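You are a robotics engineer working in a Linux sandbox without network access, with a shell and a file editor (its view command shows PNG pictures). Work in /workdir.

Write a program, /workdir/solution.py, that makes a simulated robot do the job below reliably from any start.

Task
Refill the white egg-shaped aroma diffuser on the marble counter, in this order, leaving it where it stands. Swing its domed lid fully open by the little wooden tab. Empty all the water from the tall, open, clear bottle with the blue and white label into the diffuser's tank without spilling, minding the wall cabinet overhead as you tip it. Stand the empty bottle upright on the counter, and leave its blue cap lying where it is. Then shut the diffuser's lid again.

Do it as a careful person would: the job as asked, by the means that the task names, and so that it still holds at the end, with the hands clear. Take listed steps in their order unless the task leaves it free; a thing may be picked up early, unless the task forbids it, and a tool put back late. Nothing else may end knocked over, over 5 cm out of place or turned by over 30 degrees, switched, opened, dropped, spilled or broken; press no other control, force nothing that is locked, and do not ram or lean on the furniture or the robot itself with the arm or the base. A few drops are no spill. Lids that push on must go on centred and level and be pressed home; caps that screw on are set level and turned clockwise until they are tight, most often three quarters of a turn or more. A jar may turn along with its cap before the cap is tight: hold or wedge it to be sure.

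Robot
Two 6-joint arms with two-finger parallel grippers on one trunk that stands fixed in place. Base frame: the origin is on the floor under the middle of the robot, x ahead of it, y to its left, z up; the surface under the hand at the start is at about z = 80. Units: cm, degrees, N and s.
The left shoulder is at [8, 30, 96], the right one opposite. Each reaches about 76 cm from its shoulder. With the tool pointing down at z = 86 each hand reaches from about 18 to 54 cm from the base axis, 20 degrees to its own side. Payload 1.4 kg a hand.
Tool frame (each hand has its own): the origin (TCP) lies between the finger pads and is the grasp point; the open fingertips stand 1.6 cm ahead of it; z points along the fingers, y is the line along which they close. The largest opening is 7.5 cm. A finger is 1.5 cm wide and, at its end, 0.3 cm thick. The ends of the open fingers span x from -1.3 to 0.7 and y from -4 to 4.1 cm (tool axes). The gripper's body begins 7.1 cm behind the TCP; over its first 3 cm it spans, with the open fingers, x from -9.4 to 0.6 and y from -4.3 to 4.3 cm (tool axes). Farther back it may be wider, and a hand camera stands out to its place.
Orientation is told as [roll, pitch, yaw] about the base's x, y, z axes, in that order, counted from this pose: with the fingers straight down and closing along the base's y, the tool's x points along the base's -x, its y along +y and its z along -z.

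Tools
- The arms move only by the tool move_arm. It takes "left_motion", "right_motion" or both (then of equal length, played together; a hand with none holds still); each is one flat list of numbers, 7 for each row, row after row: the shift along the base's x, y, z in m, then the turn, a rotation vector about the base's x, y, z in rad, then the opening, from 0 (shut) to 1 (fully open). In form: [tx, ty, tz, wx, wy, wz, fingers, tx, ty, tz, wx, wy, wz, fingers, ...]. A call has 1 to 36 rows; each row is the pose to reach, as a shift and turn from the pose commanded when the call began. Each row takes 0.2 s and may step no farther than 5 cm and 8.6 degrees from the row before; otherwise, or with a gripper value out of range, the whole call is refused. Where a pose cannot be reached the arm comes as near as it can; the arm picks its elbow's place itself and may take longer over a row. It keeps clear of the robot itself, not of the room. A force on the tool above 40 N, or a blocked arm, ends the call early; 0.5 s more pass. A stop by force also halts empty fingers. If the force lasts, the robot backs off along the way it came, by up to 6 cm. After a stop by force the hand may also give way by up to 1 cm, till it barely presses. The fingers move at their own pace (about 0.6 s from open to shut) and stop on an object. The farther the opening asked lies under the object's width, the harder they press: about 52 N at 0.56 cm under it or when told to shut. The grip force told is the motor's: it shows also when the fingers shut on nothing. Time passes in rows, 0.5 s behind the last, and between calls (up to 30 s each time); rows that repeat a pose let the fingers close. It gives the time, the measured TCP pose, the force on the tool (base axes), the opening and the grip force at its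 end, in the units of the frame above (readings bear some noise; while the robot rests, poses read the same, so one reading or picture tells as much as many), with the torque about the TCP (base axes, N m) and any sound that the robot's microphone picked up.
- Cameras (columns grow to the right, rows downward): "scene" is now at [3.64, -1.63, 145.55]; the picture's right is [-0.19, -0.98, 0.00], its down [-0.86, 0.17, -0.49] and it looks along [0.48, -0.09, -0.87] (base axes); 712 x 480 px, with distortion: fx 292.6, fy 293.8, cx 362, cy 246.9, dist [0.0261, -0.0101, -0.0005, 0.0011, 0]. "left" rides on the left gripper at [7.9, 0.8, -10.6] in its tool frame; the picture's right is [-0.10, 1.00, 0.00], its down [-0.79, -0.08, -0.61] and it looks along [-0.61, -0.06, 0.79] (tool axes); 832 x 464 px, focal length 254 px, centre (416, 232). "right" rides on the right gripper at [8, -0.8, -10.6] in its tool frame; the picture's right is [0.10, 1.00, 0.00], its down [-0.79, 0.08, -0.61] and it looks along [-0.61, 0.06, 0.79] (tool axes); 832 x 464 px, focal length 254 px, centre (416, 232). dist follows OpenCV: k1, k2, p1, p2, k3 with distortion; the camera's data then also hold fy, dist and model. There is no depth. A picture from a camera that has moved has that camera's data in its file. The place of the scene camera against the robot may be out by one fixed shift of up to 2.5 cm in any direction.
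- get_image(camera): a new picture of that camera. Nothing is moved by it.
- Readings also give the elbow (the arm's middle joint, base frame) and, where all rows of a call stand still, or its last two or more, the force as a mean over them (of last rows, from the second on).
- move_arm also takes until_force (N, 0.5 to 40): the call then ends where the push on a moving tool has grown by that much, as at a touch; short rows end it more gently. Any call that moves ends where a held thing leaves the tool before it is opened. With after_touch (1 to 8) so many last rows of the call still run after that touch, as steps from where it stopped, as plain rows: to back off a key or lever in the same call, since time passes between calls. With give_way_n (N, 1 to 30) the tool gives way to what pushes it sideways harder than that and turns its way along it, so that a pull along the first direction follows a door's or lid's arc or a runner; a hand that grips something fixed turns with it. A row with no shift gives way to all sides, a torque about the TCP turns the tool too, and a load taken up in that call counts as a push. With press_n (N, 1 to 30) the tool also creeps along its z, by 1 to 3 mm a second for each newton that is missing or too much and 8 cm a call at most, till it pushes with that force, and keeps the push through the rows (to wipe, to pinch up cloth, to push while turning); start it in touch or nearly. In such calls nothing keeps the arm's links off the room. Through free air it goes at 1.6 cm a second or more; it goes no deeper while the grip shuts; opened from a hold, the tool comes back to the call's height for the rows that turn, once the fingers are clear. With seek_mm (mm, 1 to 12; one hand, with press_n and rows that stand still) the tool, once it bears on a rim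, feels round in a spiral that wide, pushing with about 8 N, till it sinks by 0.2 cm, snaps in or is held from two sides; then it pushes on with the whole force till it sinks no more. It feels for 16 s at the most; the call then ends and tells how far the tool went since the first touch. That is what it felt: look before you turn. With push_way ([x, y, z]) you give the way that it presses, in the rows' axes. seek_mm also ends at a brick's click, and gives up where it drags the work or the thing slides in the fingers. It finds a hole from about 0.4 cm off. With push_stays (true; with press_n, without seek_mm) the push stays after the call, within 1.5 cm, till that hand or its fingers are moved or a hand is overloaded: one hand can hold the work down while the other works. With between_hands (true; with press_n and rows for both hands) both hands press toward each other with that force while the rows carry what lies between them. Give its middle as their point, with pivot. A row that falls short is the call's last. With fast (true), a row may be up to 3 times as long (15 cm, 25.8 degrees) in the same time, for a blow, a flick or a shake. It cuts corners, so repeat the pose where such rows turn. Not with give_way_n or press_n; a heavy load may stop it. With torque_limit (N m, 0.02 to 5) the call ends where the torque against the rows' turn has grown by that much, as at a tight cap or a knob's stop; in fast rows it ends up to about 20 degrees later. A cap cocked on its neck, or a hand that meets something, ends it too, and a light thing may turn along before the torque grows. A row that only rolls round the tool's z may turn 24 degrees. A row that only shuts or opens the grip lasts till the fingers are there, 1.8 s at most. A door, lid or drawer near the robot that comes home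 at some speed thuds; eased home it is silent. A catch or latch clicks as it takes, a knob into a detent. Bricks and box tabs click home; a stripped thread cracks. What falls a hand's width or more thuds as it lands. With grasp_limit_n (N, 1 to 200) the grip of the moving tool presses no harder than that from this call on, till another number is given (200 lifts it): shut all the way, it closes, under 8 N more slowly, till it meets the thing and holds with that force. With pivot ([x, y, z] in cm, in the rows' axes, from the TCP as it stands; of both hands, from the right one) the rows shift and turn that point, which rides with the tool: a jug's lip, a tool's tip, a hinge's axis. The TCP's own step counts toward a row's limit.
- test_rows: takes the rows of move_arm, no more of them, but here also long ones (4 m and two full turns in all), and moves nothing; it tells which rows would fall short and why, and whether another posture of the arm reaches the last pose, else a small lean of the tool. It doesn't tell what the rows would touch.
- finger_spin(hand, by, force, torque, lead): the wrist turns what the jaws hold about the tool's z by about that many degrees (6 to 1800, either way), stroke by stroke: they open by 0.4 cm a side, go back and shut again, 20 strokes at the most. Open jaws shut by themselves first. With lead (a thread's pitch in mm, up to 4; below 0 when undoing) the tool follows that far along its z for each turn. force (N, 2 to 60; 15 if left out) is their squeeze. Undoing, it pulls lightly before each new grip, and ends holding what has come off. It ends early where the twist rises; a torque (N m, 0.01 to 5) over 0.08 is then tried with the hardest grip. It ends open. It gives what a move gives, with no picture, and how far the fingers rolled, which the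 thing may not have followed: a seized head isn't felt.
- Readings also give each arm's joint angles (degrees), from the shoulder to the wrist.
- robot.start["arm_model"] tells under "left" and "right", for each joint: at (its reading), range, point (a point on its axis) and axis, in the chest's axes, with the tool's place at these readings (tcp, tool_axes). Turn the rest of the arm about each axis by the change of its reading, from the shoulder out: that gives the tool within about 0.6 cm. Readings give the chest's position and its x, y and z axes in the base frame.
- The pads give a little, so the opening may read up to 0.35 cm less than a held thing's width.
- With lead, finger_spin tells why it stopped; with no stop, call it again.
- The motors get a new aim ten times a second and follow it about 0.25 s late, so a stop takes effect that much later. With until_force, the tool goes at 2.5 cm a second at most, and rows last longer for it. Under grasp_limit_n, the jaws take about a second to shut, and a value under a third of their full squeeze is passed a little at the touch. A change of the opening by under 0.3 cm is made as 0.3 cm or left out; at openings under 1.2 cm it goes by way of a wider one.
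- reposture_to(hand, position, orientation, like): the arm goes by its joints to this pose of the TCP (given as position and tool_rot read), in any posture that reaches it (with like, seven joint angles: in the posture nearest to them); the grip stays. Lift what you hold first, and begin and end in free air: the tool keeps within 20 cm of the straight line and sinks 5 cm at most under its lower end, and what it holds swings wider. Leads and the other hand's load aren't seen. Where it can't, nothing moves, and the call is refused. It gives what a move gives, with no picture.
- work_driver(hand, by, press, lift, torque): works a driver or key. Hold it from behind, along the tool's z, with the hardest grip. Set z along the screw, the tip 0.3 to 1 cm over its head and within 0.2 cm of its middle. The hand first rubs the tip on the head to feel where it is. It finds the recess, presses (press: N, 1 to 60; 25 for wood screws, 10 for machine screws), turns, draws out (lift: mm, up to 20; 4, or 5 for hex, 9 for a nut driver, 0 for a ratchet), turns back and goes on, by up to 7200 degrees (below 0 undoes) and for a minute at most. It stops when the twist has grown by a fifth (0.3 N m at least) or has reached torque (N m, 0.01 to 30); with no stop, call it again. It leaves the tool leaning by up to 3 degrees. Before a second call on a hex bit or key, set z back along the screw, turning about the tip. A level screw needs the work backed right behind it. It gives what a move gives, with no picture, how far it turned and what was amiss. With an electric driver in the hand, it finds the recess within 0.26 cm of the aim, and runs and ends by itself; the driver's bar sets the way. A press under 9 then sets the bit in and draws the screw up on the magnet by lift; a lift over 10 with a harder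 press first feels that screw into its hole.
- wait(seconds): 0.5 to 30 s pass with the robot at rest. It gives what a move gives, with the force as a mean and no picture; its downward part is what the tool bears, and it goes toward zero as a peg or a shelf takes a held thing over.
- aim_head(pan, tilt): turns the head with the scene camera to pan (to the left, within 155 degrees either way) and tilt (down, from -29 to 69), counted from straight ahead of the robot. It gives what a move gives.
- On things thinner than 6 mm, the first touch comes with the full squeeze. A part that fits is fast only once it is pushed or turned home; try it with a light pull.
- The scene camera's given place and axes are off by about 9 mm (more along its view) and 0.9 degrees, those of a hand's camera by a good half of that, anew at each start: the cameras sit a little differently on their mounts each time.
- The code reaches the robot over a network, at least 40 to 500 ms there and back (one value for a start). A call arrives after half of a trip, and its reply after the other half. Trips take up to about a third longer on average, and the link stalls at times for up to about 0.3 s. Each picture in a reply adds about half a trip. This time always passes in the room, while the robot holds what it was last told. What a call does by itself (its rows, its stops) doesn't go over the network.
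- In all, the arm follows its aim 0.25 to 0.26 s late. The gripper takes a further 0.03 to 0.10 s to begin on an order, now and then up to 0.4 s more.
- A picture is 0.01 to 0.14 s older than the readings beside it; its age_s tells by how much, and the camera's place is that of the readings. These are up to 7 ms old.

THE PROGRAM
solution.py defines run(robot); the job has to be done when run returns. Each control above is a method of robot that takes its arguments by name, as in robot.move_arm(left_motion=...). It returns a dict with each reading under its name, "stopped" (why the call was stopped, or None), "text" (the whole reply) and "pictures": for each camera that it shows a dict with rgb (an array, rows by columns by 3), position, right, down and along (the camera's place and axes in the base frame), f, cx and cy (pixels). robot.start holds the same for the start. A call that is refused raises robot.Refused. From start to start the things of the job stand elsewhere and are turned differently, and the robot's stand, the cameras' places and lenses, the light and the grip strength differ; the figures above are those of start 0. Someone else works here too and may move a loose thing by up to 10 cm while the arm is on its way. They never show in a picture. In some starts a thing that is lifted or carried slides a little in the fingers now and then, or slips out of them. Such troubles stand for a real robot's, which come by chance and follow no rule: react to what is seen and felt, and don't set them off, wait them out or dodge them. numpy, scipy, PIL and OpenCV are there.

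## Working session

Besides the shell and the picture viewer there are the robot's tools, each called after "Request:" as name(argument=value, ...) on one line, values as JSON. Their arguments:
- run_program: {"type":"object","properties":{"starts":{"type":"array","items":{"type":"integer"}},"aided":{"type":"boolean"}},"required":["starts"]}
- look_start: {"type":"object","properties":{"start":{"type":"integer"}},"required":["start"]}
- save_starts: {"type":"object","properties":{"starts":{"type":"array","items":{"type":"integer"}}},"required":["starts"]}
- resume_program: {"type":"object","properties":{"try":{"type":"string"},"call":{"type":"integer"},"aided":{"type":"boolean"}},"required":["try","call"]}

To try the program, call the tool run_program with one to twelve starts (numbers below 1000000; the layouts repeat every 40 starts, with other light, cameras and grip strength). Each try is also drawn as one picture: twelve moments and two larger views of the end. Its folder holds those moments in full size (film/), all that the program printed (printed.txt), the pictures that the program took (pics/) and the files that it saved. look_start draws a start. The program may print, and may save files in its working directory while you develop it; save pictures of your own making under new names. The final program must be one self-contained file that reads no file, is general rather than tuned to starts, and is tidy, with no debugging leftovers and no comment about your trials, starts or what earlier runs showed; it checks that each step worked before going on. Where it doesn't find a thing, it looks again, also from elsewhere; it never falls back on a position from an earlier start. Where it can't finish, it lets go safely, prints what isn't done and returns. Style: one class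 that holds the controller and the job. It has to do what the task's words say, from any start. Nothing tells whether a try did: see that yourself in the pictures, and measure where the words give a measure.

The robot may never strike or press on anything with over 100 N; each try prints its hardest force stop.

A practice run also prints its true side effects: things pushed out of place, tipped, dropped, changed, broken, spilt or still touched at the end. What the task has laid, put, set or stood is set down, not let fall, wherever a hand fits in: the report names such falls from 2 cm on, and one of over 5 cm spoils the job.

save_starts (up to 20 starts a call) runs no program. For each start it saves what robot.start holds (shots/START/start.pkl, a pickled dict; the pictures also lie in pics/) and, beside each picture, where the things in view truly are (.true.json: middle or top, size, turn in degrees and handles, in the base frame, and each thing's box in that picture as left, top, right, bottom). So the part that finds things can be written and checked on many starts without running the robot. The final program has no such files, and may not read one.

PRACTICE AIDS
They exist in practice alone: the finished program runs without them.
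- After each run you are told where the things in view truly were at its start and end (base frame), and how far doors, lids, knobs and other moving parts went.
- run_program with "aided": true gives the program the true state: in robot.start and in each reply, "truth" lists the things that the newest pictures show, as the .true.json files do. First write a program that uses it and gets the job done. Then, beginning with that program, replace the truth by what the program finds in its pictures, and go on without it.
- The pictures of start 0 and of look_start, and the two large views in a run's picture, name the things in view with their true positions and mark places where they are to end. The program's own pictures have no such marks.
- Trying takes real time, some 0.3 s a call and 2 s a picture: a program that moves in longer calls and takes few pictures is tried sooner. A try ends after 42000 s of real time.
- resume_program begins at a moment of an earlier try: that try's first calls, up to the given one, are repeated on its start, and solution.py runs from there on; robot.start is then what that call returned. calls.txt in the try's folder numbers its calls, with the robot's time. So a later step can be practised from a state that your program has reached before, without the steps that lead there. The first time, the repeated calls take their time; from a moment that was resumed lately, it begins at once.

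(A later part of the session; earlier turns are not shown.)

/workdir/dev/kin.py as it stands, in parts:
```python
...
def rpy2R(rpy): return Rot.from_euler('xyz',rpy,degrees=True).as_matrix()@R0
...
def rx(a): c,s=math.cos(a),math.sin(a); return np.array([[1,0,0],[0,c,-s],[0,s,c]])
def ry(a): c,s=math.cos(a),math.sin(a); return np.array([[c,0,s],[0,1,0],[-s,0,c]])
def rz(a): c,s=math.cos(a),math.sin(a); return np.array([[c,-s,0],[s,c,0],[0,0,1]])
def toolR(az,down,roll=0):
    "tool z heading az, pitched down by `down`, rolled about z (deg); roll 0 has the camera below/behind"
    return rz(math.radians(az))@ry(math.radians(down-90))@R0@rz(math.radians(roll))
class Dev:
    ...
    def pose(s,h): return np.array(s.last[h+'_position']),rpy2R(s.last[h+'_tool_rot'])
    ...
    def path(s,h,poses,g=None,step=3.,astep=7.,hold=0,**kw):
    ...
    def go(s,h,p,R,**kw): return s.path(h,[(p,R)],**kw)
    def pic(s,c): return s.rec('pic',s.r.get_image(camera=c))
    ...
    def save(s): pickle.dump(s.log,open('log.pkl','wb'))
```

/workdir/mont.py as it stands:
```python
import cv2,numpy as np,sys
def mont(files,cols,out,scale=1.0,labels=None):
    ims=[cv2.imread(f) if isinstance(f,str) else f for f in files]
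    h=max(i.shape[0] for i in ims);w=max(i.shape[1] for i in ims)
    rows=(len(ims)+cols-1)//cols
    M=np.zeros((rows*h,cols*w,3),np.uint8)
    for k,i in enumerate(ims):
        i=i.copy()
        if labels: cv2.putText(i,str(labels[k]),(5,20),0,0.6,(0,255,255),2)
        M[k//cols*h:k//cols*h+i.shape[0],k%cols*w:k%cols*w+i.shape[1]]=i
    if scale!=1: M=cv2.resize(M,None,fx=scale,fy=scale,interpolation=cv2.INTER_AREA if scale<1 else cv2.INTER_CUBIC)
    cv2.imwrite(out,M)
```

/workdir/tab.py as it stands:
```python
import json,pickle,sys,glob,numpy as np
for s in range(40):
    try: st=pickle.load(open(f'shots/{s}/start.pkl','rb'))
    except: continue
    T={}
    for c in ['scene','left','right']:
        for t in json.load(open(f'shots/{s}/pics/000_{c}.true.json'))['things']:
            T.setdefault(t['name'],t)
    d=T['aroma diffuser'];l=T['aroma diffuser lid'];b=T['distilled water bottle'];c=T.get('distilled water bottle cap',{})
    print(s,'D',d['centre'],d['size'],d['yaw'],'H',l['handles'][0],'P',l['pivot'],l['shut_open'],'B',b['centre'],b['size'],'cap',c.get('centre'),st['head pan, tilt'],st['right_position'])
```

View /workdir/v/m.png

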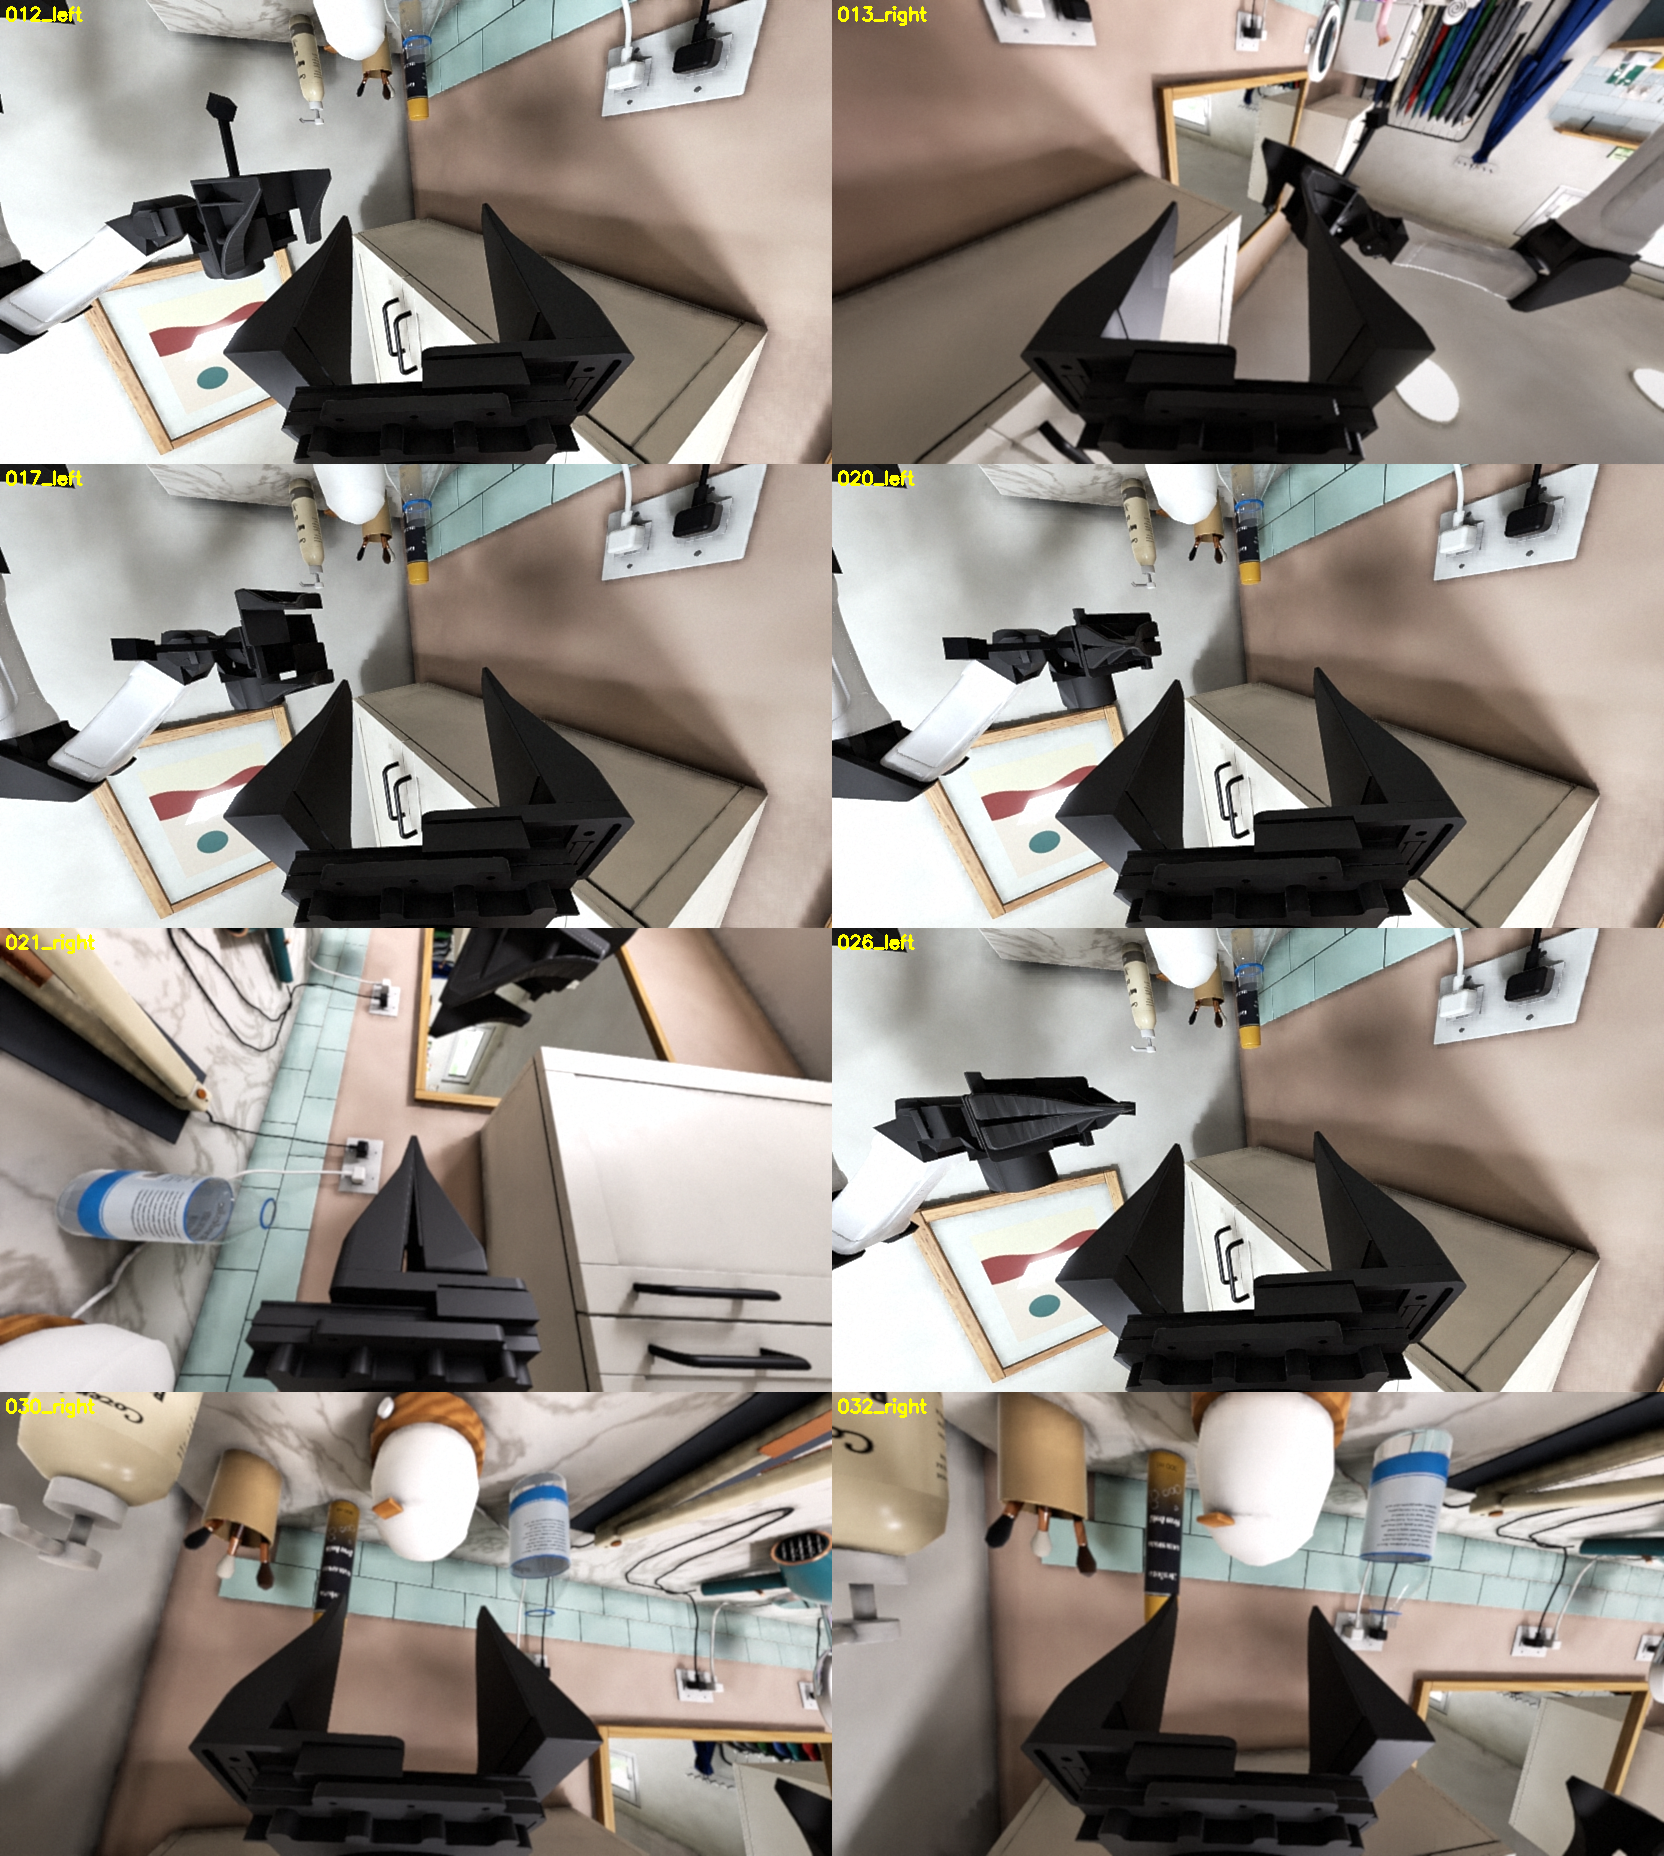

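View /workdir/v/m1.png

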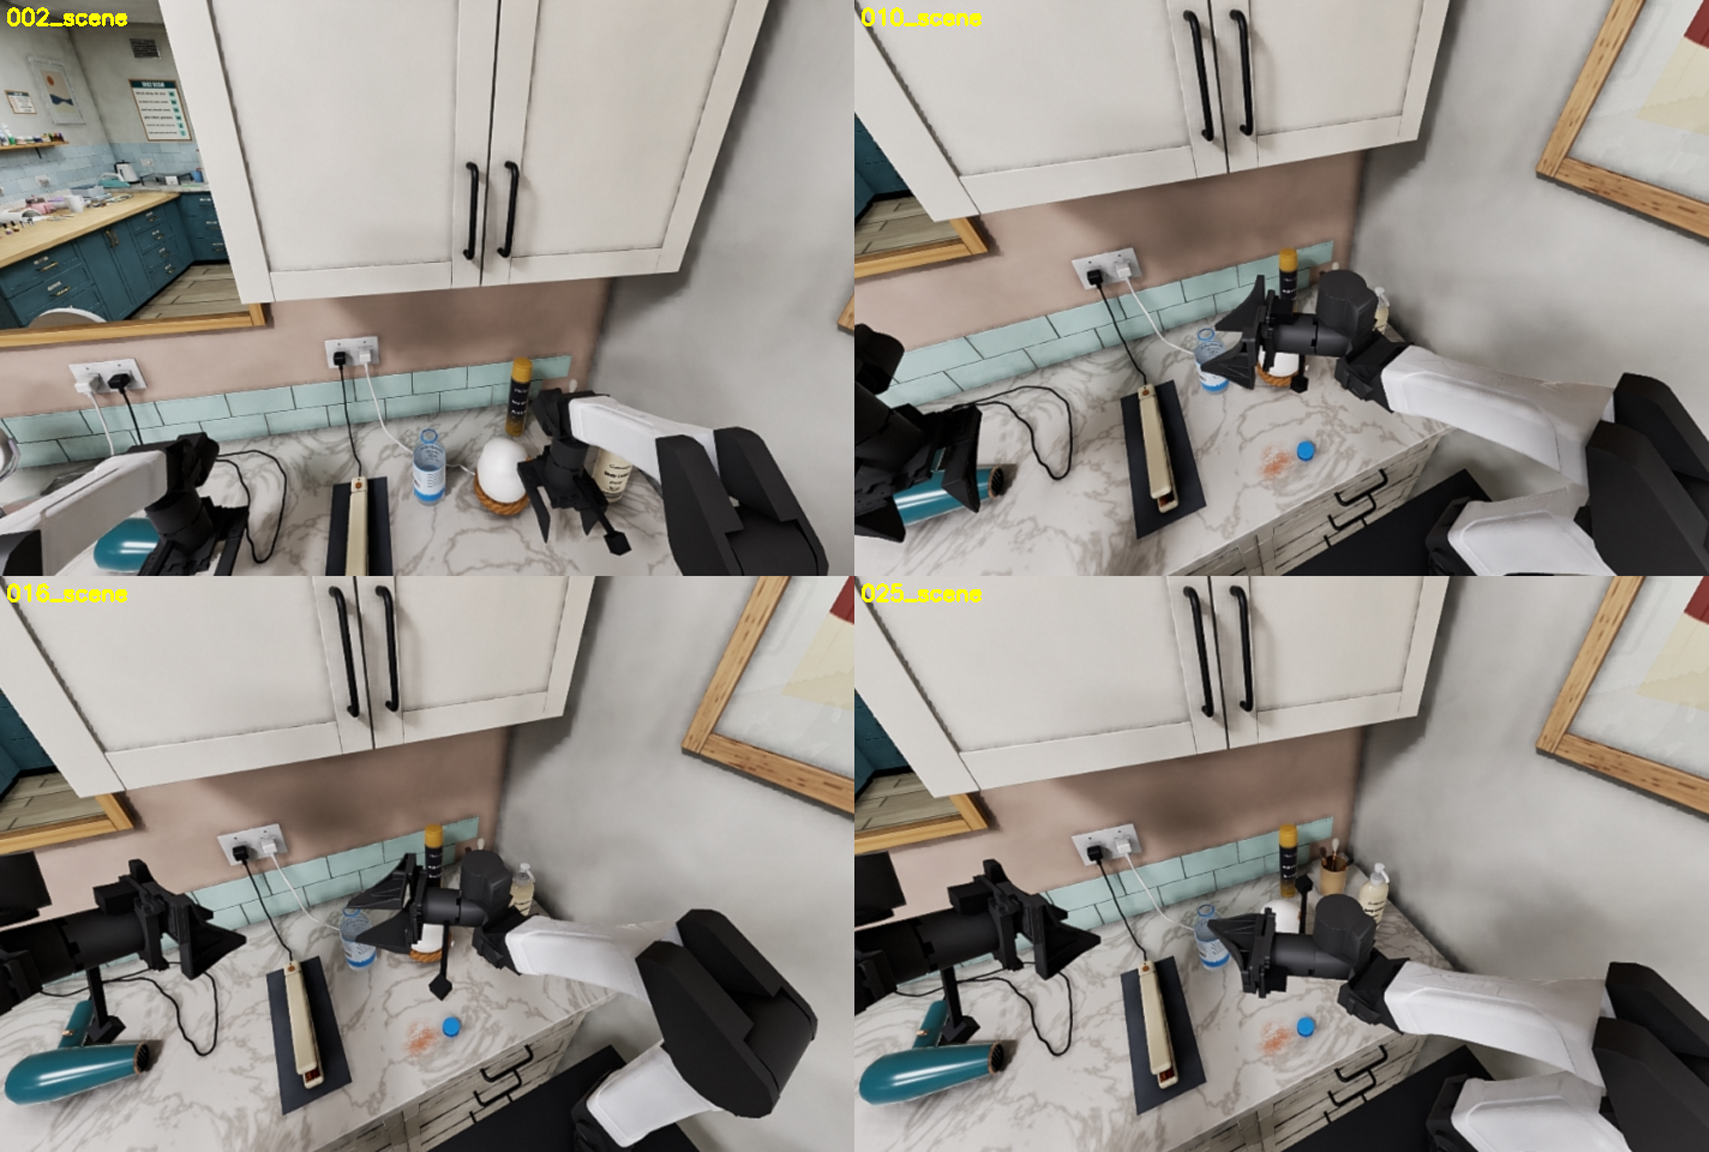

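```bash
cd /workdir
cat > dev/an.py <<'E'
import sys; sys.path.insert(0,'/workdir/dev'); sys.path.insert(0,'/workdir')
from kin import *
import cv2, json
def cam(p): return np.array(p['position']),np.stack([p['right'],p['down'],p['along']],1)
def proj(p,X,C=None):
    t,R=cam(p) if C is None else C
    Y=(np.atleast_2d(X)-t)@R; x=Y[:,0]/Y[:,2]; y=Y[:,1]/Y[:,2]
    if 'dist' in p:
        k1,k2,p1,p2,k3=p['dist']; r=x*x+y*y; g=1+r*(k1+r*(k2+r*k3))
        x,y=x*g+2*p1*x*y+p2*(r+2*x*x),y*g+p1*(r+2*y*y)+2*p2*x*y
    return np.stack([p['f']*x+p['cx'],p.get('fy',p['f'])*y+p['cy']],1)
def ray(p,uv,C=None):
    t,R=cam(p) if C is None else C
    K=np.array([[p['f'],0,p['cx']],[0,p.get('fy',p['f']),p['cy']],[0,0,1]])
    n=cv2.undistortPoints(np.array(uv,float).reshape(-1,1,2),K,np.array(p.get('dist',np.zeros(5)),float)).reshape(-1,2)
    d=np.c_[n,np.ones(len(n))]@R.T
    return t,d/np.linalg.norm(d,axis=1,keepdims=True)
def hit(p,uv,ax,val,C=None):
    t,d=ray(p,uv,C); return t+d*((val-t[ax])/d[:,ax])[:,None]
def tri(rs):
    A=0;b=0
    for t,d in rs:
        d=d.ravel();M=np.eye(3)-np.outer(d,d);A=A+M;b=b+M@t
    return np.linalg.solve(A,b)
def J(f): return json.load(open(f))
E
python3 - <<'E'
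import sys; sys.path.insert(0,'dev')
from an import *
P='runs/003_start0/pics/'
s=J(P+'002_scene.json'); l=J(P+'012_left.json'); r=J(P+'021_right.json')
print(s)
np.set_printoptions(precision=1,suppress=True)
print('front right bottom',tri([ray(s,[678/1.2,271/1.2]),ray(l,[355,235])]))
print('front left bottom',tri([ray(s,[245/1.2,303/1.2]),ray(r,[543,1048-928])]))
for x in (44,45,46,47,48): print(x,hit(s,[[245/1.2,303/1.2],[678/1.2,271/1.2]],0,x))
print('wall base',hit(s,[[200/1.2,445/1.2],[560/1.2,403/1.2]],2,80))
print('rear',hit(l,[[425,218],[767,328]],0,79))
print('cap',hit(J(P+'010_scene.json'),[[(1305-854)/1.2,450/1.2]],2,81.5))
print('edge',hit(J(P+'010_scene.json'),[[(1170-854)/1.2,570/1.2],[(1457-854)/1.2,425/1.2]],2,80))
L=pickle.load(open('runs/003_start0/log.pkl','rb'))
for tag,rep,cmd in L:
    if tag=='move':
        p=np.array(rep['right_position']);R=rpy2R(rep['right_tool_rot'])
        print(rep['right_joint angles'],p-cmd['right'][0],np.degrees(Rot.from_matrix(R@cmd['right'][1].T).as_rotvec()),rep['right_contact_force'])
E
```

```text
{'position': [7.83, -2.19, 152.33], 'right': [-0.1732, -0.9849, 0.0], 'down': [-0.4183, 0.0736, -0.9053], 'along': [0.8916, -0.1568, -0.4247], 'f': 292.6, 'cx': 362.0, 'cy': 246.9, 'fy': 293.8, 'dist': [0.0261, -0.0101, -0.0005, 0.0011, 0], 'model': 'radial', 'age_s': 0.08}
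front right bottom [ 54.8 -50.5 131.9]
front left bottom [ 55.4  16.8 130.2]
44 [[ 44.   11.6 136. ]
 [ 44.  -39.9 136.1]]
45 [[ 45.   12.  135.5]
 [ 45.  -41.  135.6]]
46 [[ 46.   12.4 135.1]
 [ 46.  -42.  135.2]]
47 [[ 47.   12.8 134.6]
 [ 47.  -43.  134.7]]
48 [[ 48.   13.2 134.1]
 [ 48.  -44.1 134.3]]
wall base [[ 82.7  45.1  80. ]
 [ 80.9 -52.5  80. ]]
rear [[ 79.  -49.6 131.8]
 [ 79.   19.  130.4]]
cap [[ 35.  -22.1  81.5]]
edge [[ 27.6   5.7  80. ]
 [ 26.9 -54.3  80. ]]
[0.1, 18.3, 0.0, 74.9, 87.5, 90.2, 0.1] [ 0.4 -0.  -2.3] [-0.2  0.7  0. ] [-0.1, -0.3, -2.3]
[0.1, 18.3, 0.0, 74.9, 87.5, 90.2, 0.1] [ 0.4 -0.  -2.3] [-0.2  0.7  0. ] [-1.1, -0.3, -1.6]
[16.2, -14.7, 0.0, 134.0, -30.0, 46.7, 0.3] [ 0.4 -0.1 -1.4] [ 0.3 -0.4 -0.4] [-0.2, -0.9, -0.4]
[16.3, -14.6, 0.0, 134.0, -30.0, 46.6, 0.3] [ 0.4 -0.1 -1.4] [ 0.4 -0.3 -0.3] [0.1, -1.2, 1.6]
[10.6, -3.8, 0.0, 134.4, -40.8, 41.1, 89.5] [ 0.3  0.1 -1. ] [-0.3 -0.7 -0.4] [0.3, 0.9, 0.6]
[10.6, -3.6, 0.0, 134.6, -41.2, 41.1, 89.8] [ 0.3  0.1 -1.1] [-0.  -0.4 -0.5] [0.6, 0.7, 0.0]
[23.4, -18.6, 0.0, 144.3, -35.9, 52.8, -75.5] [ 0.3  0.  -1.4] [0.4 0.4 0.6] [1.1, -1.4, 1.8]
[23.7, -17.9, 0.0, 146.2, -38.6, 53.5, -89.6] [ 0.2 -0.  -1.3] [0.4 0.  0.3] [-0.3, -0.3, 1.6]
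[3.4, -2.5, 0.0, 103.3, 38.9, 85.8, -5.5] [ 0.1  0.  -1.5] [-0.3 -0.5  0.3] [-2.4, 1.3, -1.3]
[2.1, -10.0, 0.0, 133.8, -3.2, 83.4, -4.2] [ 0.4  0.1 -1.6] [-0.3  0.3 -0. ] [4.9, 0.0, 1.5]
[20.4, -7.9, 0.0, 136.0, -17.8, 85.5, -1.6] [ 0.2 -0.1 -1.7] [-0.1  0.2  0.2] [-1.2, -0.5, 1.1]
```

```bash
cd /workdir; cat >> dev/kin.py <<'E'
L1,L2,L3,L4,OFF,BEND=26.4,25.22,7.4,16.62,4.4,math.radians(13.76)
LIM=np.radians([[-148,173],[-88,118],[2,175],[-88,88],[2,178],[-118,118]])
def ik(h,p,R):
    "reading-convention joint angles (deg), None when out of reach"
    sg=1 if h=='right' else -1
    W=np.array(p)-L4*R[:,2]-OFF*R[:,0]-[6,-30*sg,96]
    a=math.atan2(W[1],W[0]); Rl=rz(-a)@R; z=Rl[:,2]
    pit=math.atan2(z[0],z[2])%(2*math.pi); b=math.asin(z[1])
    u=math.hypot(W[0],W[1])-2-L3*math.sin(pit); v=W[2]-L3*math.cos(pit)
    c=(u*u+v*v-L1*L1-L2*L2)/(2*L1*L2)
    if abs(c)>1: return None
    e=math.acos(c); j2=math.atan2(u,v)-math.atan2(L2*math.sin(e),L1+L2*c); j3=e+BEND
    x0=np.array([math.cos(pit),0,-math.sin(pit)]); y0=np.cross(z,x0)
    roll=math.atan2(Rl[:,0]@y0,Rl[:,0]@x0)
    return np.degrees([sg*a,j2,j3,pit-j2-j3,math.pi/2-sg*b,sg*roll])
def fk(h,q):
    sg=1 if h=='right' else -1
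    a,j2,j3,j4,j5,j6=np.radians(q); A=rz(sg*a)
    p=np.array([2.,0,0])+L1*ry(j2)[:,2]+L2*ry(j2+j3-BEND)[:,2]+L3*ry(j2+j3+j4)[:,2]
    R=ry(j2+j3+j4)@rx(sg*(j5-math.pi/2))@rz(sg*j6)
    return A@(p+L4*R[:,2]+OFF*R[:,0])+[6,-30*sg,96],A@R
def okq(q,m=2): return q is not None and np.all(q>np.degrees(LIM[:,0])+m) and np.all(q<np.degrees(LIM[:,1])-m)
def jq(rep,h): return np.delete(np.array(rep[h+'_joint angles']),2)
E
python3 - <<'E'
import sys; sys.path.insert(0,'dev')
from an import *
np.set_printoptions(precision=2,suppress=True)
L=pickle.load(open('runs/003_start0/log.pkl','rb'))
for tag,rep,cmd in L:
    if tag=='move':
      for h in ['right','left']:
        p=np.array(rep[h+'_position']);R=rpy2R(rep[h+'_tool_rot']);q=jq(rep,h)
        pf,Rf=fk(h,q)
        print(h,q,ik(h,p,R)-q,pf-p,np.degrees(Rot.from_matrix(Rf@R.T).as_rotvec()))
    elif tag=='pic':
        for c,pp in rep['pictures'].items():
            if c!='scene':
                t,Rc=cam(pp);p=np.array(last[c+'_position']);R=rpy2R(last[c+'_tool_rot'])
                print('   cam',c,R.T@(t-p),np.round((R.T@Rc).T,3).tolist())
    if tag=='move': last=rep
E
```

```text
right [ 0.1 18.3 74.9 87.5 90.2  0.1] [-0.02  0.01 -0.03  0.02 -0.   -0.02] [-0.    0.01 -0.01] [-0. -0.  0.]
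left [ 0.3 26.8 93.3 59.9 89.6 -0.3] [-0.06 -0.07  0.04 -0.07 -0.    0.04] [-0.02 -0.03 -0.02] [ 0.   0.1 -0.1]
right [ 0.1 18.3 74.9 87.5 90.2  0.1] [-0.02  0.03 -0.03  0.   -0.   -0.02] [-0.01  0.01  0.  ] [-0. -0.  0.]
left [ 0.2 17.9 74.9 87.4 89.8  0. ] [-0.04 -0.01  0.04 -0.03  0.   -0.04] [-0.   -0.02  0.01] [-0.  0. -0.]
right [ 16.2 -14.7 134.  -30.   46.7   0.3] [ 0.05  0.05 -0.04  0.03 -0.05 -0.01] [ 0.01 -0.04  0.02] [ 0.02 -0.04 -0.1 ]
left [ 0.2 17.9 74.9 87.3 89.8  0. ] [-0.06  0.02  0.01  0.08  0.   -0.06] [ 0.03 -0.03  0.  ] [-0.  -0.1 -0. ]
right [ 16.3 -14.6 134.  -30.   46.6   0.3] [-0.07  0.07 -0.02 -0.12 -0.07  0.04] [-0.04  0.02 -0.01] [-0.04  0.03  0.  ]
left [ 13.6  -2.3  94.7  25.   47.5 -19.1] [-0.01  0.03  0.02  0.01  0.08 -0.04] [-0.02 -0.02  0.04] [-0.07 -0.02 -0.07]
   cam left [  7.95   0.81 -10.59] [[-0.094, 0.996, 0.002], [-0.787, -0.073, -0.612], [-0.609, -0.06, 0.791]]
   cam right [  7.99  -0.72 -10.51] [[0.097, 0.995, -0.001], [-0.789, 0.076, -0.61], [-0.607, 0.06, 0.792]]
right [ 10.6  -3.8 134.4 -40.8  41.1  89.5] [ 0.02  0.03 -0.05  0.07 -0.08 -0.09] [ 0.01 -0.02  0.01] [ 0.05  0.03 -0.1 ]
left [ 13.7  -2.3  94.9  25.   47.5 -19.1] [-0.03  0.04 -0.04 -0.08 -0.05 -0.01] [-0.04 -0.   -0.03] [0.03 0.09 0.01]
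   cam left [  7.9    0.86 -10.65] [[-0.095, 0.995, -0.001], [-0.787, -0.076, -0.612], [-0.609, -0.057, 0.791]]
right [ 10.6  -3.6 134.6 -41.2  41.1  89.8] [-0.01  0.05 -0.02 -0.14 -0.01  0.03] [-0.02  0.   -0.02] [-0.03  0.08 -0.  ]
left [ 13.7  -2.3  94.9  25.   47.5 -19.1] [-0.03  0.04 -0.04 -0.08 -0.05 -0.01] [-0.04 -0.   -0.03] [0.03 0.09 0.01]
   cam left [  7.9    0.86 -10.65] [[-0.095, 0.995, -0.001], [-0.787, -0.076, -0.612], [-0.609, -0.057, 0.791]]
   cam right [  8.05  -0.75 -10.52] [[0.098, 0.995, 0.002], [-0.788, 0.079, -0.61], [-0.607, 0.058, 0.792]]
right [ 23.4 -18.6 144.3 -35.9  52.8 -75.5] [-0.03 -0.   -0.02 -0.02  0.02  0.05] [-0.02  0.02 -0.02] [-0.04 -0.    0.05]
left [ 13.7  -2.3  94.9  25.   47.5 -19.1] [-0.03  0.02 -0.02 -0.08 -0.04 -0.01] [-0.03 -0.   -0.03] [0.03 0.09 0.01]
right [ 23.7 -17.9 146.2 -38.6  53.5 -89.6] [-0.02  0.08  0.07 -0.22 -0.12  0.02] [ 0.01 -0.02  0.02] [-0.04  0.05 -0.1 ]
left [ 13.7  -2.3  94.9  25.   47.5 -19.1] [-0.03  0.04 -0.04 -0.08 -0.05 -0.01] [-0.04 -0.   -0.03] [0.03 0.09 0.01]
   cam left [  7.9    0.86 -10.65] [[-0.095, 0.996, -0.001], [-0.787, -0.076, -0.612], [-0.609, -0.057, 0.791]]
   cam right [  8.02  -0.77 -10.53] [[0.097, 0.995, -0.002], [-0.786, 0.075, -0.613], [-0.61, 0.061, 0.79]]
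right [  3.4  -2.5 103.3  38.9  85.8  -5.5] [-0.02  0.11 -0.1   0.07  0.02 -0.01] [-0.02  0.02  0.02] [ 0.03 -0.07  0.03]
left [ 13.7  -2.3  94.9  25.   47.5 -19.1] [-0.03  0.04 -0.04 -0.08 -0.05 -0.01] [-0.04 -0.   -0.03] [0.03 0.09 0.01]
   cam right [  8.04  -0.76 -10.5 ] [[0.1, 0.995, 0.001], [-0.787, 0.079, -0.612], [-0.609, 0.061, 0.791]]
right [  2.1 -10.  133.8  -3.2  83.4  -4.2] [-0.01 -0.05  0.03 -0.05 -0.07 -0.01] [ 0.   -0.01 -0.03] [-0.03  0.07 -0.06]
left [ 13.7  -2.3  94.9  25.   47.5 -19.1] [-0.03  0.02 -0.02 -0.08 -0.04 -0.01] [-0.03 -0.   -0.03] [0.03 0.09 0.01]
   cam right [  8.01  -0.72 -10.52] [[0.1, 0.995, -0.0], [-0.789, 0.079, -0.61], [-0.607, 0.061, 0.793]]
right [ 20.4  -7.9 136.  -17.8  85.5  -1.6] [ 0.02  0.    0.08 -0.12  0.01 -0.05] [ 0.01 -0.    0.02] [ 0.04  0.06 -0.02]
left [ 13.7  -2.3  94.9  25.   47.5 -19.1] [-0.03  0.02 -0.02 -0.08 -0.04 -0.01] [-0.03 -0.   -0.03] [0.03 0.09 0.01]
   cam right [  7.98  -0.73 -10.52] [[0.099, 0.995, -0.003], [-0.788, 0.077, -0.611], [-0.607, 0.062, 0.792]]
```

```bash
cd /workdir; cat > dev/e2.py <<'E'
def things(rep):
    t=rep['truth']; out={}
    if isinstance(t,dict) and 'things' in t: t=t['things']
    if isinstance(t,dict):
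        t=[x for v in t.values() for x in (v['things'] if isinstance(v,dict) else v)]
    for x in t: out.setdefault(x['name'],x)
    return out
BODY=np.array([[0,0,2],[0,4,2],[0,-4,2],[9.5,0,-10.6],[8,0,-12],[0,7,-7],[0,-7,-7],[-9,7,-8],[-9,-7,-8],[-4,0,-17]])
def run(robot):
    d=Dev(robot); print(str(robot.start['truth'])[:300])
    T=things(robot.start); D=np.array(T['aroma diffuser']['centre']); B=np.array(T['distilled water bottle']['centre'])
    rng=np.random.default_rng(1)
    p,R=d.pose('right'); d.go('right',p+[0,0,10],R); d.go('right',[p[0],p[1],110],toolR(0,55))
    qs=[]
    while len(qs)<22:
        R=toolR(rng.uniform(-30,90),rng.uniform(15,85),rng.uniform(-100,100)); p=rng.uniform([32,-35,100],[66,5,116])
        q=ik('right',p,R)
        if not okq(q,6) or q[2]<25: continue
        P=p+BODY@R.T
        if P[:,2].min()<104 or P[:,2].max()>124: continue
        c=p+R@[8,-.8,-10.5]; Rc=R@np.array([[.1,.995,0],[-.788,.078,-.611],[-.608,.06,.792]]).T
        ok=True
        for X in (D,B-[0,0,4]):
            Y=(X-c)@Rc; u=Y[:2]/Y[2]*254
            ok&=Y[2]>5 and abs(u[0])<300 and -190<u[1]<(-40 if abs(u[0])<220 else 120)
        if ok: qs.append(q)
    cur=ik('right',*d.cmd['right'])
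    while qs:
        k=int(np.argmin([np.abs(q-cur).sum() for q in qs])); q=qs.pop(k)
        path=[fk('right',cur+(q-cur)*t) for t in np.linspace(0,1,9)[1:]]
        if min((p+BODY@R.T)[:,2].min() for p,R in path)<103: continue
        d.path('right',path,hold=2); cur=q; d.pic('right')
    d.save()
E
cat dev/kin.py dev/e2.py > solution.py
```

```text
(no output)
```

Request:
run_program(starts=[26,2,30], aided=true)

```text
start 26: the program ran to its end; ended at 73 s after 46 calls; force stops 1, the hardest at 40 N; side effects: none; picture: runs/004_start26/film.png
truly, at the start (base frame, cm): aroma diffuser lid middle [48.2, -16.5, 92.0], turned to -0.0 degrees (shut 0.0, open 105.0); distilled water bottle middle [45.7, -3.6, 89.4], turned -115.0 degrees; aroma diffuser middle [48.3, -16.5, 85.5], turned -80.0 degrees; body lotion bottle middle [45.0, -41.5, 88.7], turned -100.0 degrees; aroma diffuser key middle [42.0, -17.6, 82.0], slid to -0.0 (shut 0.0, open 0.3); body lotion bottle pump middle [44.2, -41.4, 99.7], slid to -0.0 (shut 0.0, open 1.4); straightener arm middle [40.2, 11.5, 85.1], turned to 9.0 degrees (shut 0.0, open 9.0); hair straightener middle [42.3, 11.5, 82.1], turned -90.0 degrees; heat mat middle [42.0, 11.5, 80.2], turned -90.0 degrees; distilled water bottle cap middle [28.0, -15.0, 80.8], turned 90.0 degrees; hair dryer middle [53.5, 46.5, 83.4], turned -99.0 degrees; make-up brush middle [59.8, -41.7, 87.4], turned -169.0 degrees; straightener key middle [53.0, 11.5, 84.1], slid to -0.0 (shut 0.0, open 0.3); brush pot middle [61.0, -40.5, 84.8], turned 90.0 degrees; pegs drawer middle [42.0, -26.5, 63.9], slid to 0.0 (shut 0.0, open 39.0); hair spray can middle [65.0, -28.5, 89.8], turned -95.0 degrees
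truly, at the end (base frame, cm): aroma diffuser lid middle [48.2, -16.5, 92.0], turned to -0.0 degrees (shut 0.0, open 105.0); distilled water bottle middle [45.7, -3.6, 89.4], turned -115.0 degrees; aroma diffuser middle [48.3, -16.5, 85.5], turned -80.0 degrees; dressing counter top [29.0, 73.5, 80.0], turned -90.0 degrees; straightener arm middle [40.2, 11.5, 85.1], turned to 9.0 degrees (shut 0.0, open 9.0); hair straightener middle [42.3, 11.5, 82.1], turned -90.0 degrees; heat mat middle [42.0, 11.5, 80.2], turned -90.0 degrees; hair dryer middle [53.5, 46.5, 83.4], turned -99.0 degrees; straightener key middle [53.0, 11.5, 84.1], slid to -0.0 (shut 0.0, open 0.3); face cloths drawer middle [42.0, 23.5, 63.9], slid to 0.0 (shut 0.0, open 39.0); hair dryer switch middle [55.7, 50.6, 85.1], turned to -0.0 degrees (shut 0.0, open 50.0); hair dryer cord middle [63.2, 42.1, 82.2]; aroma diffuser key middle [42.0, -17.6, 82.0], slid to -0.0 (shut 0.0, open 0.3); hair spray can cap middle [65.0, -28.5, 100.0], turned -95.0 degrees; distilled water bottle cap middle [28.0, -15.0, 80.8], turned 90.0 degrees; hair straightener cord middle [67.2, 13.5, 86.8]
truly, parts that move: aroma diffuser lid turns from 0 (shut) to 105 (open) degrees: -0 at the start, -0 to -0 on the way, -0 at the end; aroma diffuser key slides from 0 (shut) to 3 (open) mm: -0 at the start, -0 to -0 on the way, -0 at the end; body lotion bottle pump slides from 0 (shut) to 14 (open) mm: -0 at the start, -0 to -0 on the way, -0 at the end; straightener arm turns from 0 (shut) to 9 (open) degrees: 9 at the start, 9 to 9 on the way, 9 at the end; straightener key slides from 0 (shut) to 3 (open) mm: -0 at the start, -0 to -0 on the way, -0 at the end; pegs drawer slides from 0 (shut) to 390 (open) mm: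 0 at the start, 0 to 0 on the way, 0 at the end; face cloths drawer slides from 0 (shut) to 390 (open) mm: 0 at the start, 0 to 0 on the way, 0 at the end; hair dryer switch turns from 0 (shut) to 50 (open) degrees: -0 at the start, -0 to -0 on the way, -0 at the end
[{'name': 'aroma diffuser lid', 'centre': [48.2, -16.5, 92.0], 'handles': [[43.0, -17.4, 91.5]], 'moves': 'turns', 'axis': [-0.17, 0.98, 0.0], 'pivot': [53.0, -15.7, 91.1], 'now': -0.0, 'shut_open': [0.0, 105.0]}, {'name': 'distilled water bottle', 'centre': [45.7, -3.6, 89.4], 'size': [6.8, 6.8, 18
STOP stopped in row 7 (right hand): the force on the tool passed its limit at 40 N (the readings are from after the stop); the commanded pose is now the measured one
STOP stopped in row 3 (right hand): the arm was blocked (forearm on something outside); the commanded pose is now the measured one
STOP stopped in row 8 (right hand): the arm was blocked (forearm on something outside); the commanded pose is now the measured one

start 2: the program ran to its end; ended at 88 s after 47 calls; force stops 0; side effects: none; picture: runs/004_start2/film.png
truly, at the start (base frame, cm): aroma diffuser lid middle [56.3, -15.9, 92.0], turned to -0.0 degrees (shut 0.0, open 105.0); distilled water bottle middle [32.0, -11.4, 89.4], turned 142.0 degrees; aroma diffuser middle [56.3, -16.0, 85.5], turned -157.0 degrees; distilled water bottle cap middle [33.0, -20.0, 80.8], turned 90.0 degrees; body lotion bottle middle [50.0, -46.5, 88.7], turned -100.0 degrees; hair dryer middle [58.5, 41.5, 83.4], turned -99.0 degrees; straightener arm middle [45.2, 6.5, 85.1], turned to 9.0 degrees (shut 0.0, open 9.0); aroma diffuser key middle [53.8, -10.1, 82.0], slid to -0.0 (shut 0.0, open 0.3); pegs drawer middle [47.0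, -31.5, 63.9], slid to 0.0 (shut 0.0, open 39.0); heat mat middle [47.0, 6.5, 80.2], turned -90.0 degrees; hair straightener middle [47.3, 6.5, 82.1], turned -90.0 degrees; face cloths drawer middle [47.0, 18.5, 63.9], slid to 0.0 (shut 0.0, open 39.0); make-up brush middle [66.0, -42.7, 88.4], turned 85.0 degrees; make-up brush middle [64.8, -46.7, 87.4], turned -169.0 degrees; straightener key middle [58.0, 6.5, 84.1], slid to -0.0 (shut 0.0, open 0.3); hair dryer cord middle [68.2, 37.1, 82.2]
truly, at the end (base frame, cm): aroma diffuser lid middle [56.3, -15.9, 92.0], turned to -0.0 degrees (shut 0.0, open 105.0); distilled water bottle middle [32.0, -11.4, 89.4], turned 142.0 degrees; aroma diffuser middle [56.3, -16.0, 85.5], turned -157.0 degrees; hair dryer middle [58.5, 41.5, 83.4], turned -99.0 degrees; straightener arm middle [45.2, 6.5, 85.1], turned to 9.0 degrees (shut 0.0, open 9.0); heat mat middle [47.0, 6.5, 80.2], turned -90.0 degrees; hair straightener middle [47.3, 6.5, 82.1], turned -90.0 degrees; face cloths drawer middle [47.0, 18.5, 63.9], slid to 0.0 (shut 0.0, open 39.0); straightener key middle [58.0, 6.5, 84.1], slid to -0.0 (shut 0.0, open 0.3); hair dryer cord middle [68.2, 37.1, 82.2]; distilled water bottle cap middle [33.0, -20.0, 80.8], turned 90.0 degrees; aroma diffuser key middle [53.8, -10.1, 82.0], slid to -0.0 (shut 0.0, open 0.3); body lotion bottle pump middle [49.2, -46.4, 99.7], slid to -0.0 (shut 0.0, open 1.4); hair towel middle [35.2, 63.3, 80.3], its own corners [[27.3, 73.6, 80.3], [26.7, 53.9, 80.3], [42.5, 53.2, 80.3], [43.2, 72.8, 80.3]], 100% lying open; hair spray can cap middle [70.0, -33.5, 100.0], turned -95.0 degrees; aroma diffuser cord middle [69.1, -10.3, 88.6]
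truly, parts that move: aroma diffuser lid turns from 0 (shut) to 105 (open) degrees: -0 at the start, -0 to -0 on the way, -0 at the end; straightener arm turns from 0 (shut) to 9 (open) degrees: 9 at the start, 9 to 9 on the way, 9 at the end; aroma diffuser key slides from 0 (shut) to 3 (open) mm: -0 at the start, -0 to -0 on the way, -0 at the end; pegs drawer slides from 0 (shut) to 390 (open) mm: 0 at the start, 0 to 0 on the way, 0 at the end; face cloths drawer slides from 0 (shut) to 390 (open) mm: 0 at the start, 0 to 0 on the way, 0 at the end; straightener key slides from 0 (shut) to 3 (open) mm: -0 at the start, -0 to -0 on the way, -0 at the end; body lotion bottle pump slides from 0 (shut) to 14 (open) mm: -0 at the start, -0 to -0 on the way, -0 at the end
[{'name': 'aroma diffuser lid', 'centre': [56.3, -15.9, 92.0], 'handles': [[54.2, -11.0, 91.5]], 'moves': 'turns', 'axis': [0.92, 0.38, 0.0], 'pivot': [58.1, -20.4, 91.1], 'now': -0.0, 'shut_open': [0.0, 105.0]}, {'name': 'distilled water bottle', 'centre': [32.0, -11.4, 89.4], 'size': [6.8, 6.8, 18

start 30: the program ran to its end; ended at 75 s after 47 calls; force stops 0; side effects: none; picture: runs/004_start30/film.png
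truly, at the start (base frame, cm): aroma diffuser lid middle [53.9, -19.9, 92.0], turned to -0.0 degrees (shut 0.0, open 105.0); distilled water bottle middle [39.2, -8.2, 89.4], turned 82.0 degrees; aroma diffuser middle [53.9, -19.8, 85.5], turned -20.0 degrees; distilled water bottle cap middle [33.0, -20.0, 80.8], turned 90.0 degrees; aroma diffuser key middle [51.7, -25.8, 82.0], slid to -0.0 (shut 0.0, open 0.3); body lotion bottle middle [50.0, -46.5, 88.7], turned -100.0 degrees; hair dryer middle [58.5, 41.5, 83.4], turned -99.0 degrees; straightener arm middle [45.2, 6.5, 85.1], turned to 9.0 degrees (shut 0.0, open 9.0); pegs drawer middle [47.0, -31.5, 63.9], slid to 0.0 (shut 0.0, open 39.0); heat mat middle [47.0, 6.5, 80.2], turned -90.0 degrees; hair straightener middle [47.3, 6.5, 82.1], turned -90.0 degrees; face cloths drawer middle [47.0, 18.5, 63.9], slid to 0.0 (shut 0.0, open 39.0); make-up brush middle [66.0, -42.7, 88.4], turned 85.0 degrees; make-up brush middle [64.8, -46.7, 87.4], turned -169.0 degrees; straightener key middle [58.0, 6.5, 84.1], slid to -0.0 (shut 0.0, open 0.3); hair dryer cord middle [68.2, 37.1, 82.2]
truly, at the end (base frame, cm): aroma diffuser lid middle [53.9, -19.9, 92.0], turned to -0.0 degrees (shut 0.0, open 105.0); distilled water bottle middle [39.2, -8.2, 89.4], turned 82.0 degrees; aroma diffuser middle [53.9, -19.8, 85.5], turned -20.0 degrees; hair dryer middle [58.5, 41.5, 83.4], turned -99.0 degrees; straightener arm middle [45.2, 6.5, 85.1], turned to 9.0 degrees (shut 0.0, open 9.0); heat mat middle [47.0, 6.5, 80.2], turned -90.0 degrees; hair straightener middle [47.3, 6.5, 82.1], turned -90.0 degrees; face cloths drawer middle [47.0, 18.5, 63.9], slid to 0.0 (shut 0.0, open 39.0); straightener key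 middle [58.0, 6.5, 84.1], slid to -0.0 (shut 0.0, open 0.3); hair dryer cord middle [68.2, 37.1, 82.2]; hair towel middle [35.2, 63.3, 80.3], its own corners [[27.3, 73.6, 80.3], [26.7, 53.9, 80.3], [42.5, 53.2, 80.3], [43.2, 72.8, 80.3]], 100% lying open; distilled water bottle cap middle [33.0, -20.0, 80.8], turned 90.0 degrees; hair straightener cord middle [72.2, 8.5, 86.8]; aroma diffuser cord middle [67.2, -1.1, 86.2]; aroma diffuser key middle [51.7, -25.8, 82.0], slid to -0.0 (shut 0.0, open 0.3); serums drawer middle [47.3, 18.5, 47.6], slid to 0.0 (shut 0.0, open 39.0)
truly, parts that move: aroma diffuser lid turns from 0 (shut) to 105 (open) degrees: -0 at the start, -0 to -0 on the way, -0 at the end; aroma diffuser key slides from 0 (shut) to 3 (open) mm: -0 at the start, -0 to -0 on the way, -0 at the end; straightener arm turns from 0 (shut) to 9 (open) degrees: 9 at the start, 9 to 9 on the way, 9 at the end; pegs drawer slides from 0 (shut) to 390 (open) mm: 0 at the start, 0 to 0 on the way, 0 at the end; face cloths drawer slides from 0 (shut) to 390 (open) mm: 0 at the start, 0 to 0 on the way, 0 at the end; straightener key slides from 0 (shut) to 3 (open) mm: -0 at the start, -0 to -0 on the way, -0 at the end; body lotion bottle pump slides from 0 (shut) to 14 (open) mm: -0 at the start, -0 to -0 on the way, -0 at the end; serums drawer slides from 0 (shut) to 390 (open) mm: 0 at the start, 0 to 0 on the way, 0 at the end
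[{'name': 'aroma diffuser lid', 'centre': [53.9, -19.9, 92.0], 'handles': [[52.0, -24.9, 91.5]], 'moves': 'turns', 'axis': [-0.94, 0.35, 0.0], 'pivot': [55.6, -15.3, 91.1], 'now': -0.0, 'shut_open': [0.0, 105.0]}, {'name': 'distilled water bottle', 'centre': [39.2, -8.2, 89.4], 'size': [6.8, 6.8, 18
```

```bash
cd /workdir; python3 - <<'E'
import sys; sys.path.insert(0,'dev')
from an import *
np.set_printoptions(precision=1,suppress=True)
L=pickle.load(open('runs/004_start26/log.pkl','rb'))
for tag,rep,cmd in L:
    if tag=='move':
        q=jq(rep,'right'); a,j2,j3,j4=np.radians(q[:4]); A=rz(a)
        J4=A@(np.array([2.,0,0])+L1*ry(j2)[:,2]+L2*ry(j2+j3-BEND)[:,2])+[6,-30,96]
        W=J4+A@(L3*ry(j2+j3+j4)[:,2])
        if rep['stopped'] or J4[2]>126: print(bool(rep['stopped']),q,'elbow',rep['right_elbow'],'J4',J4,'W',W,rep['right_contact_force'])
print([ (k,type(v)) for k,v in L[-1][1].items()], L[-1][1]['truth'][:2])
E
python3 -c "
from mont import *
import glob
f=sorted(glob.glob('runs/004_start26/pics/*right.png'))[1:]
mont(f[:20],4,'v/m.png',labels=[x[-13:-10] for x in f],scale=0.5)
"
```

```text
False [-0.4 -3.3 83.9 64.6 90.  -0.3] elbow [6.51, -30.01, 122.4] J4 [ 29.7 -30.2 132.3] W [ 33.9 -30.2 126.2] [3.3, 0.7, 4.0]
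False [ 13.9   4.8  80.   71.4 109.5   2.1] elbow [10.11, -29.0, 122.29] J4 [ 33.2 -23.3 130.5] W [ 36.1 -22.5 123.7] [-1.9, -1.5, -2.9]
False [25.5 -0.4 86.4 68.2 95.8 33.8] elbow [7.6, -29.19, 122.4] J4 [ 29.3 -18.9 130.1] W [ 32.2 -17.5 123.4] [4.3, 1.3, 2.0]
False [ 7.4 -0.5 87.  67.1 61.6 27.4] elbow [7.7, -29.81, 122.4] J4 [ 31.6 -26.7 129.9] W [ 34.9 -26.2 123.3] [-0.6, 0.8, -0.2]
False [ 2.6  8.2 81.5 56.2 40.9 41. ] elbow [11.8, -29.7, 122.11] J4 [ 36.2 -28.6 128.3] W [ 40.3 -28.4 122.1] [-4.1, 1.5, -1.7]
False [ 49.  -12.  103.8  42.6 115.9  72.3] elbow [3.69, -32.6, 121.8] J4 [ 19.9 -14.  127. ] W [ 23.4 -10.  121.9] [-1.1, -3.1, -3.2]
False [ 40.1  -4.2  89.6  65.5 122.5  14.6] elbow [5.99, -30.0, 122.29] J4 [ 24.4 -14.5 130.3] W [ 27.1 -12.2 123.8] [-2.2, -1.0, -2.8]
False [ 28.1   5.5  84.8  53.5  94.5 -61.2] elbow [9.99, -27.89, 122.31] J4 [ 31.6 -16.3 128.1] W [ 35.5 -14.3 122.2] [-1.7, -1.6, -1.1]
False [ -2.    9.5  81.1  50.9  57.6 -73.8] elbow [12.39, -30.17, 122.0] J4 [ 36.9 -31.1 127.8] W [ 41.5 -31.2 122. ] [-4.1, 1.0, -2.0]
False [  -2.     0.4   88.8   58.9   56.8 -103.5] elbow [8.2, -30.1, 122.42] J4 [ 32.6 -30.9 128.7] W [ 36.5 -31.1 122.5] [0.0, 1.1, -1.8]
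False [ -5.6  -6.   90.5  75.8  61.6 -98.2] elbow [5.21, -29.9, 122.3] J4 [ 28.9 -32.2 130.6] W [ 31.4 -32.5 123.6] [2.2, 0.5, 1.1]
True [ -3.2  16.1  64.7  74.6  58.3 -89.9] elbow [15.3, -30.5, 121.41] J4 [ 38.5 -31.8 131.2] W [ 41.6 -32.  124.5] [-1.6, 0.6, -0.4]
True [ -3.1  17.2  61.8  81.   58.  -86.1] elbow [15.8, -30.49, 121.19] J4 [ 38.7 -31.8 131.8] W [ 41.2 -31.9 124.8] [1.8, -0.7, 2.3]
True [ -3.5  16.7  63.6  78.   67.1 -49.1] elbow [15.6, -30.61, 121.29] J4 [ 38.7 -32.  131.3] W [ 41.4 -32.2 124.5] [-0.4, 0.6, 2.1]
[('stopped', <class 'NoneType'>), ('text', <class 'str'>), ('taken', <class 'str'>), ('truth', <class 'list'>), ('pictures', <class 'dict'>)] [{'name': 'aroma diffuser lid', 'centre': [48.2, -16.5, 92.0], 'handles': [[43.0, -17.4, 91.5]], 'moves': 'turns', 'axis': [-0.17, 0.98, 0.0], 'pivot': [53.0, -15.7, 91.1], 'now': -0.0, 'shut_open': [0.0, 105.0]}, {'name': 'distilled water bottle', 'centre': [45.7, -3.6, 89.4], 'size': [6.8, 6.8, 18.8], 'yaw': -115.0, 'tilt': 0, 'foot_top_z': [80.0, 98.8]}]
```

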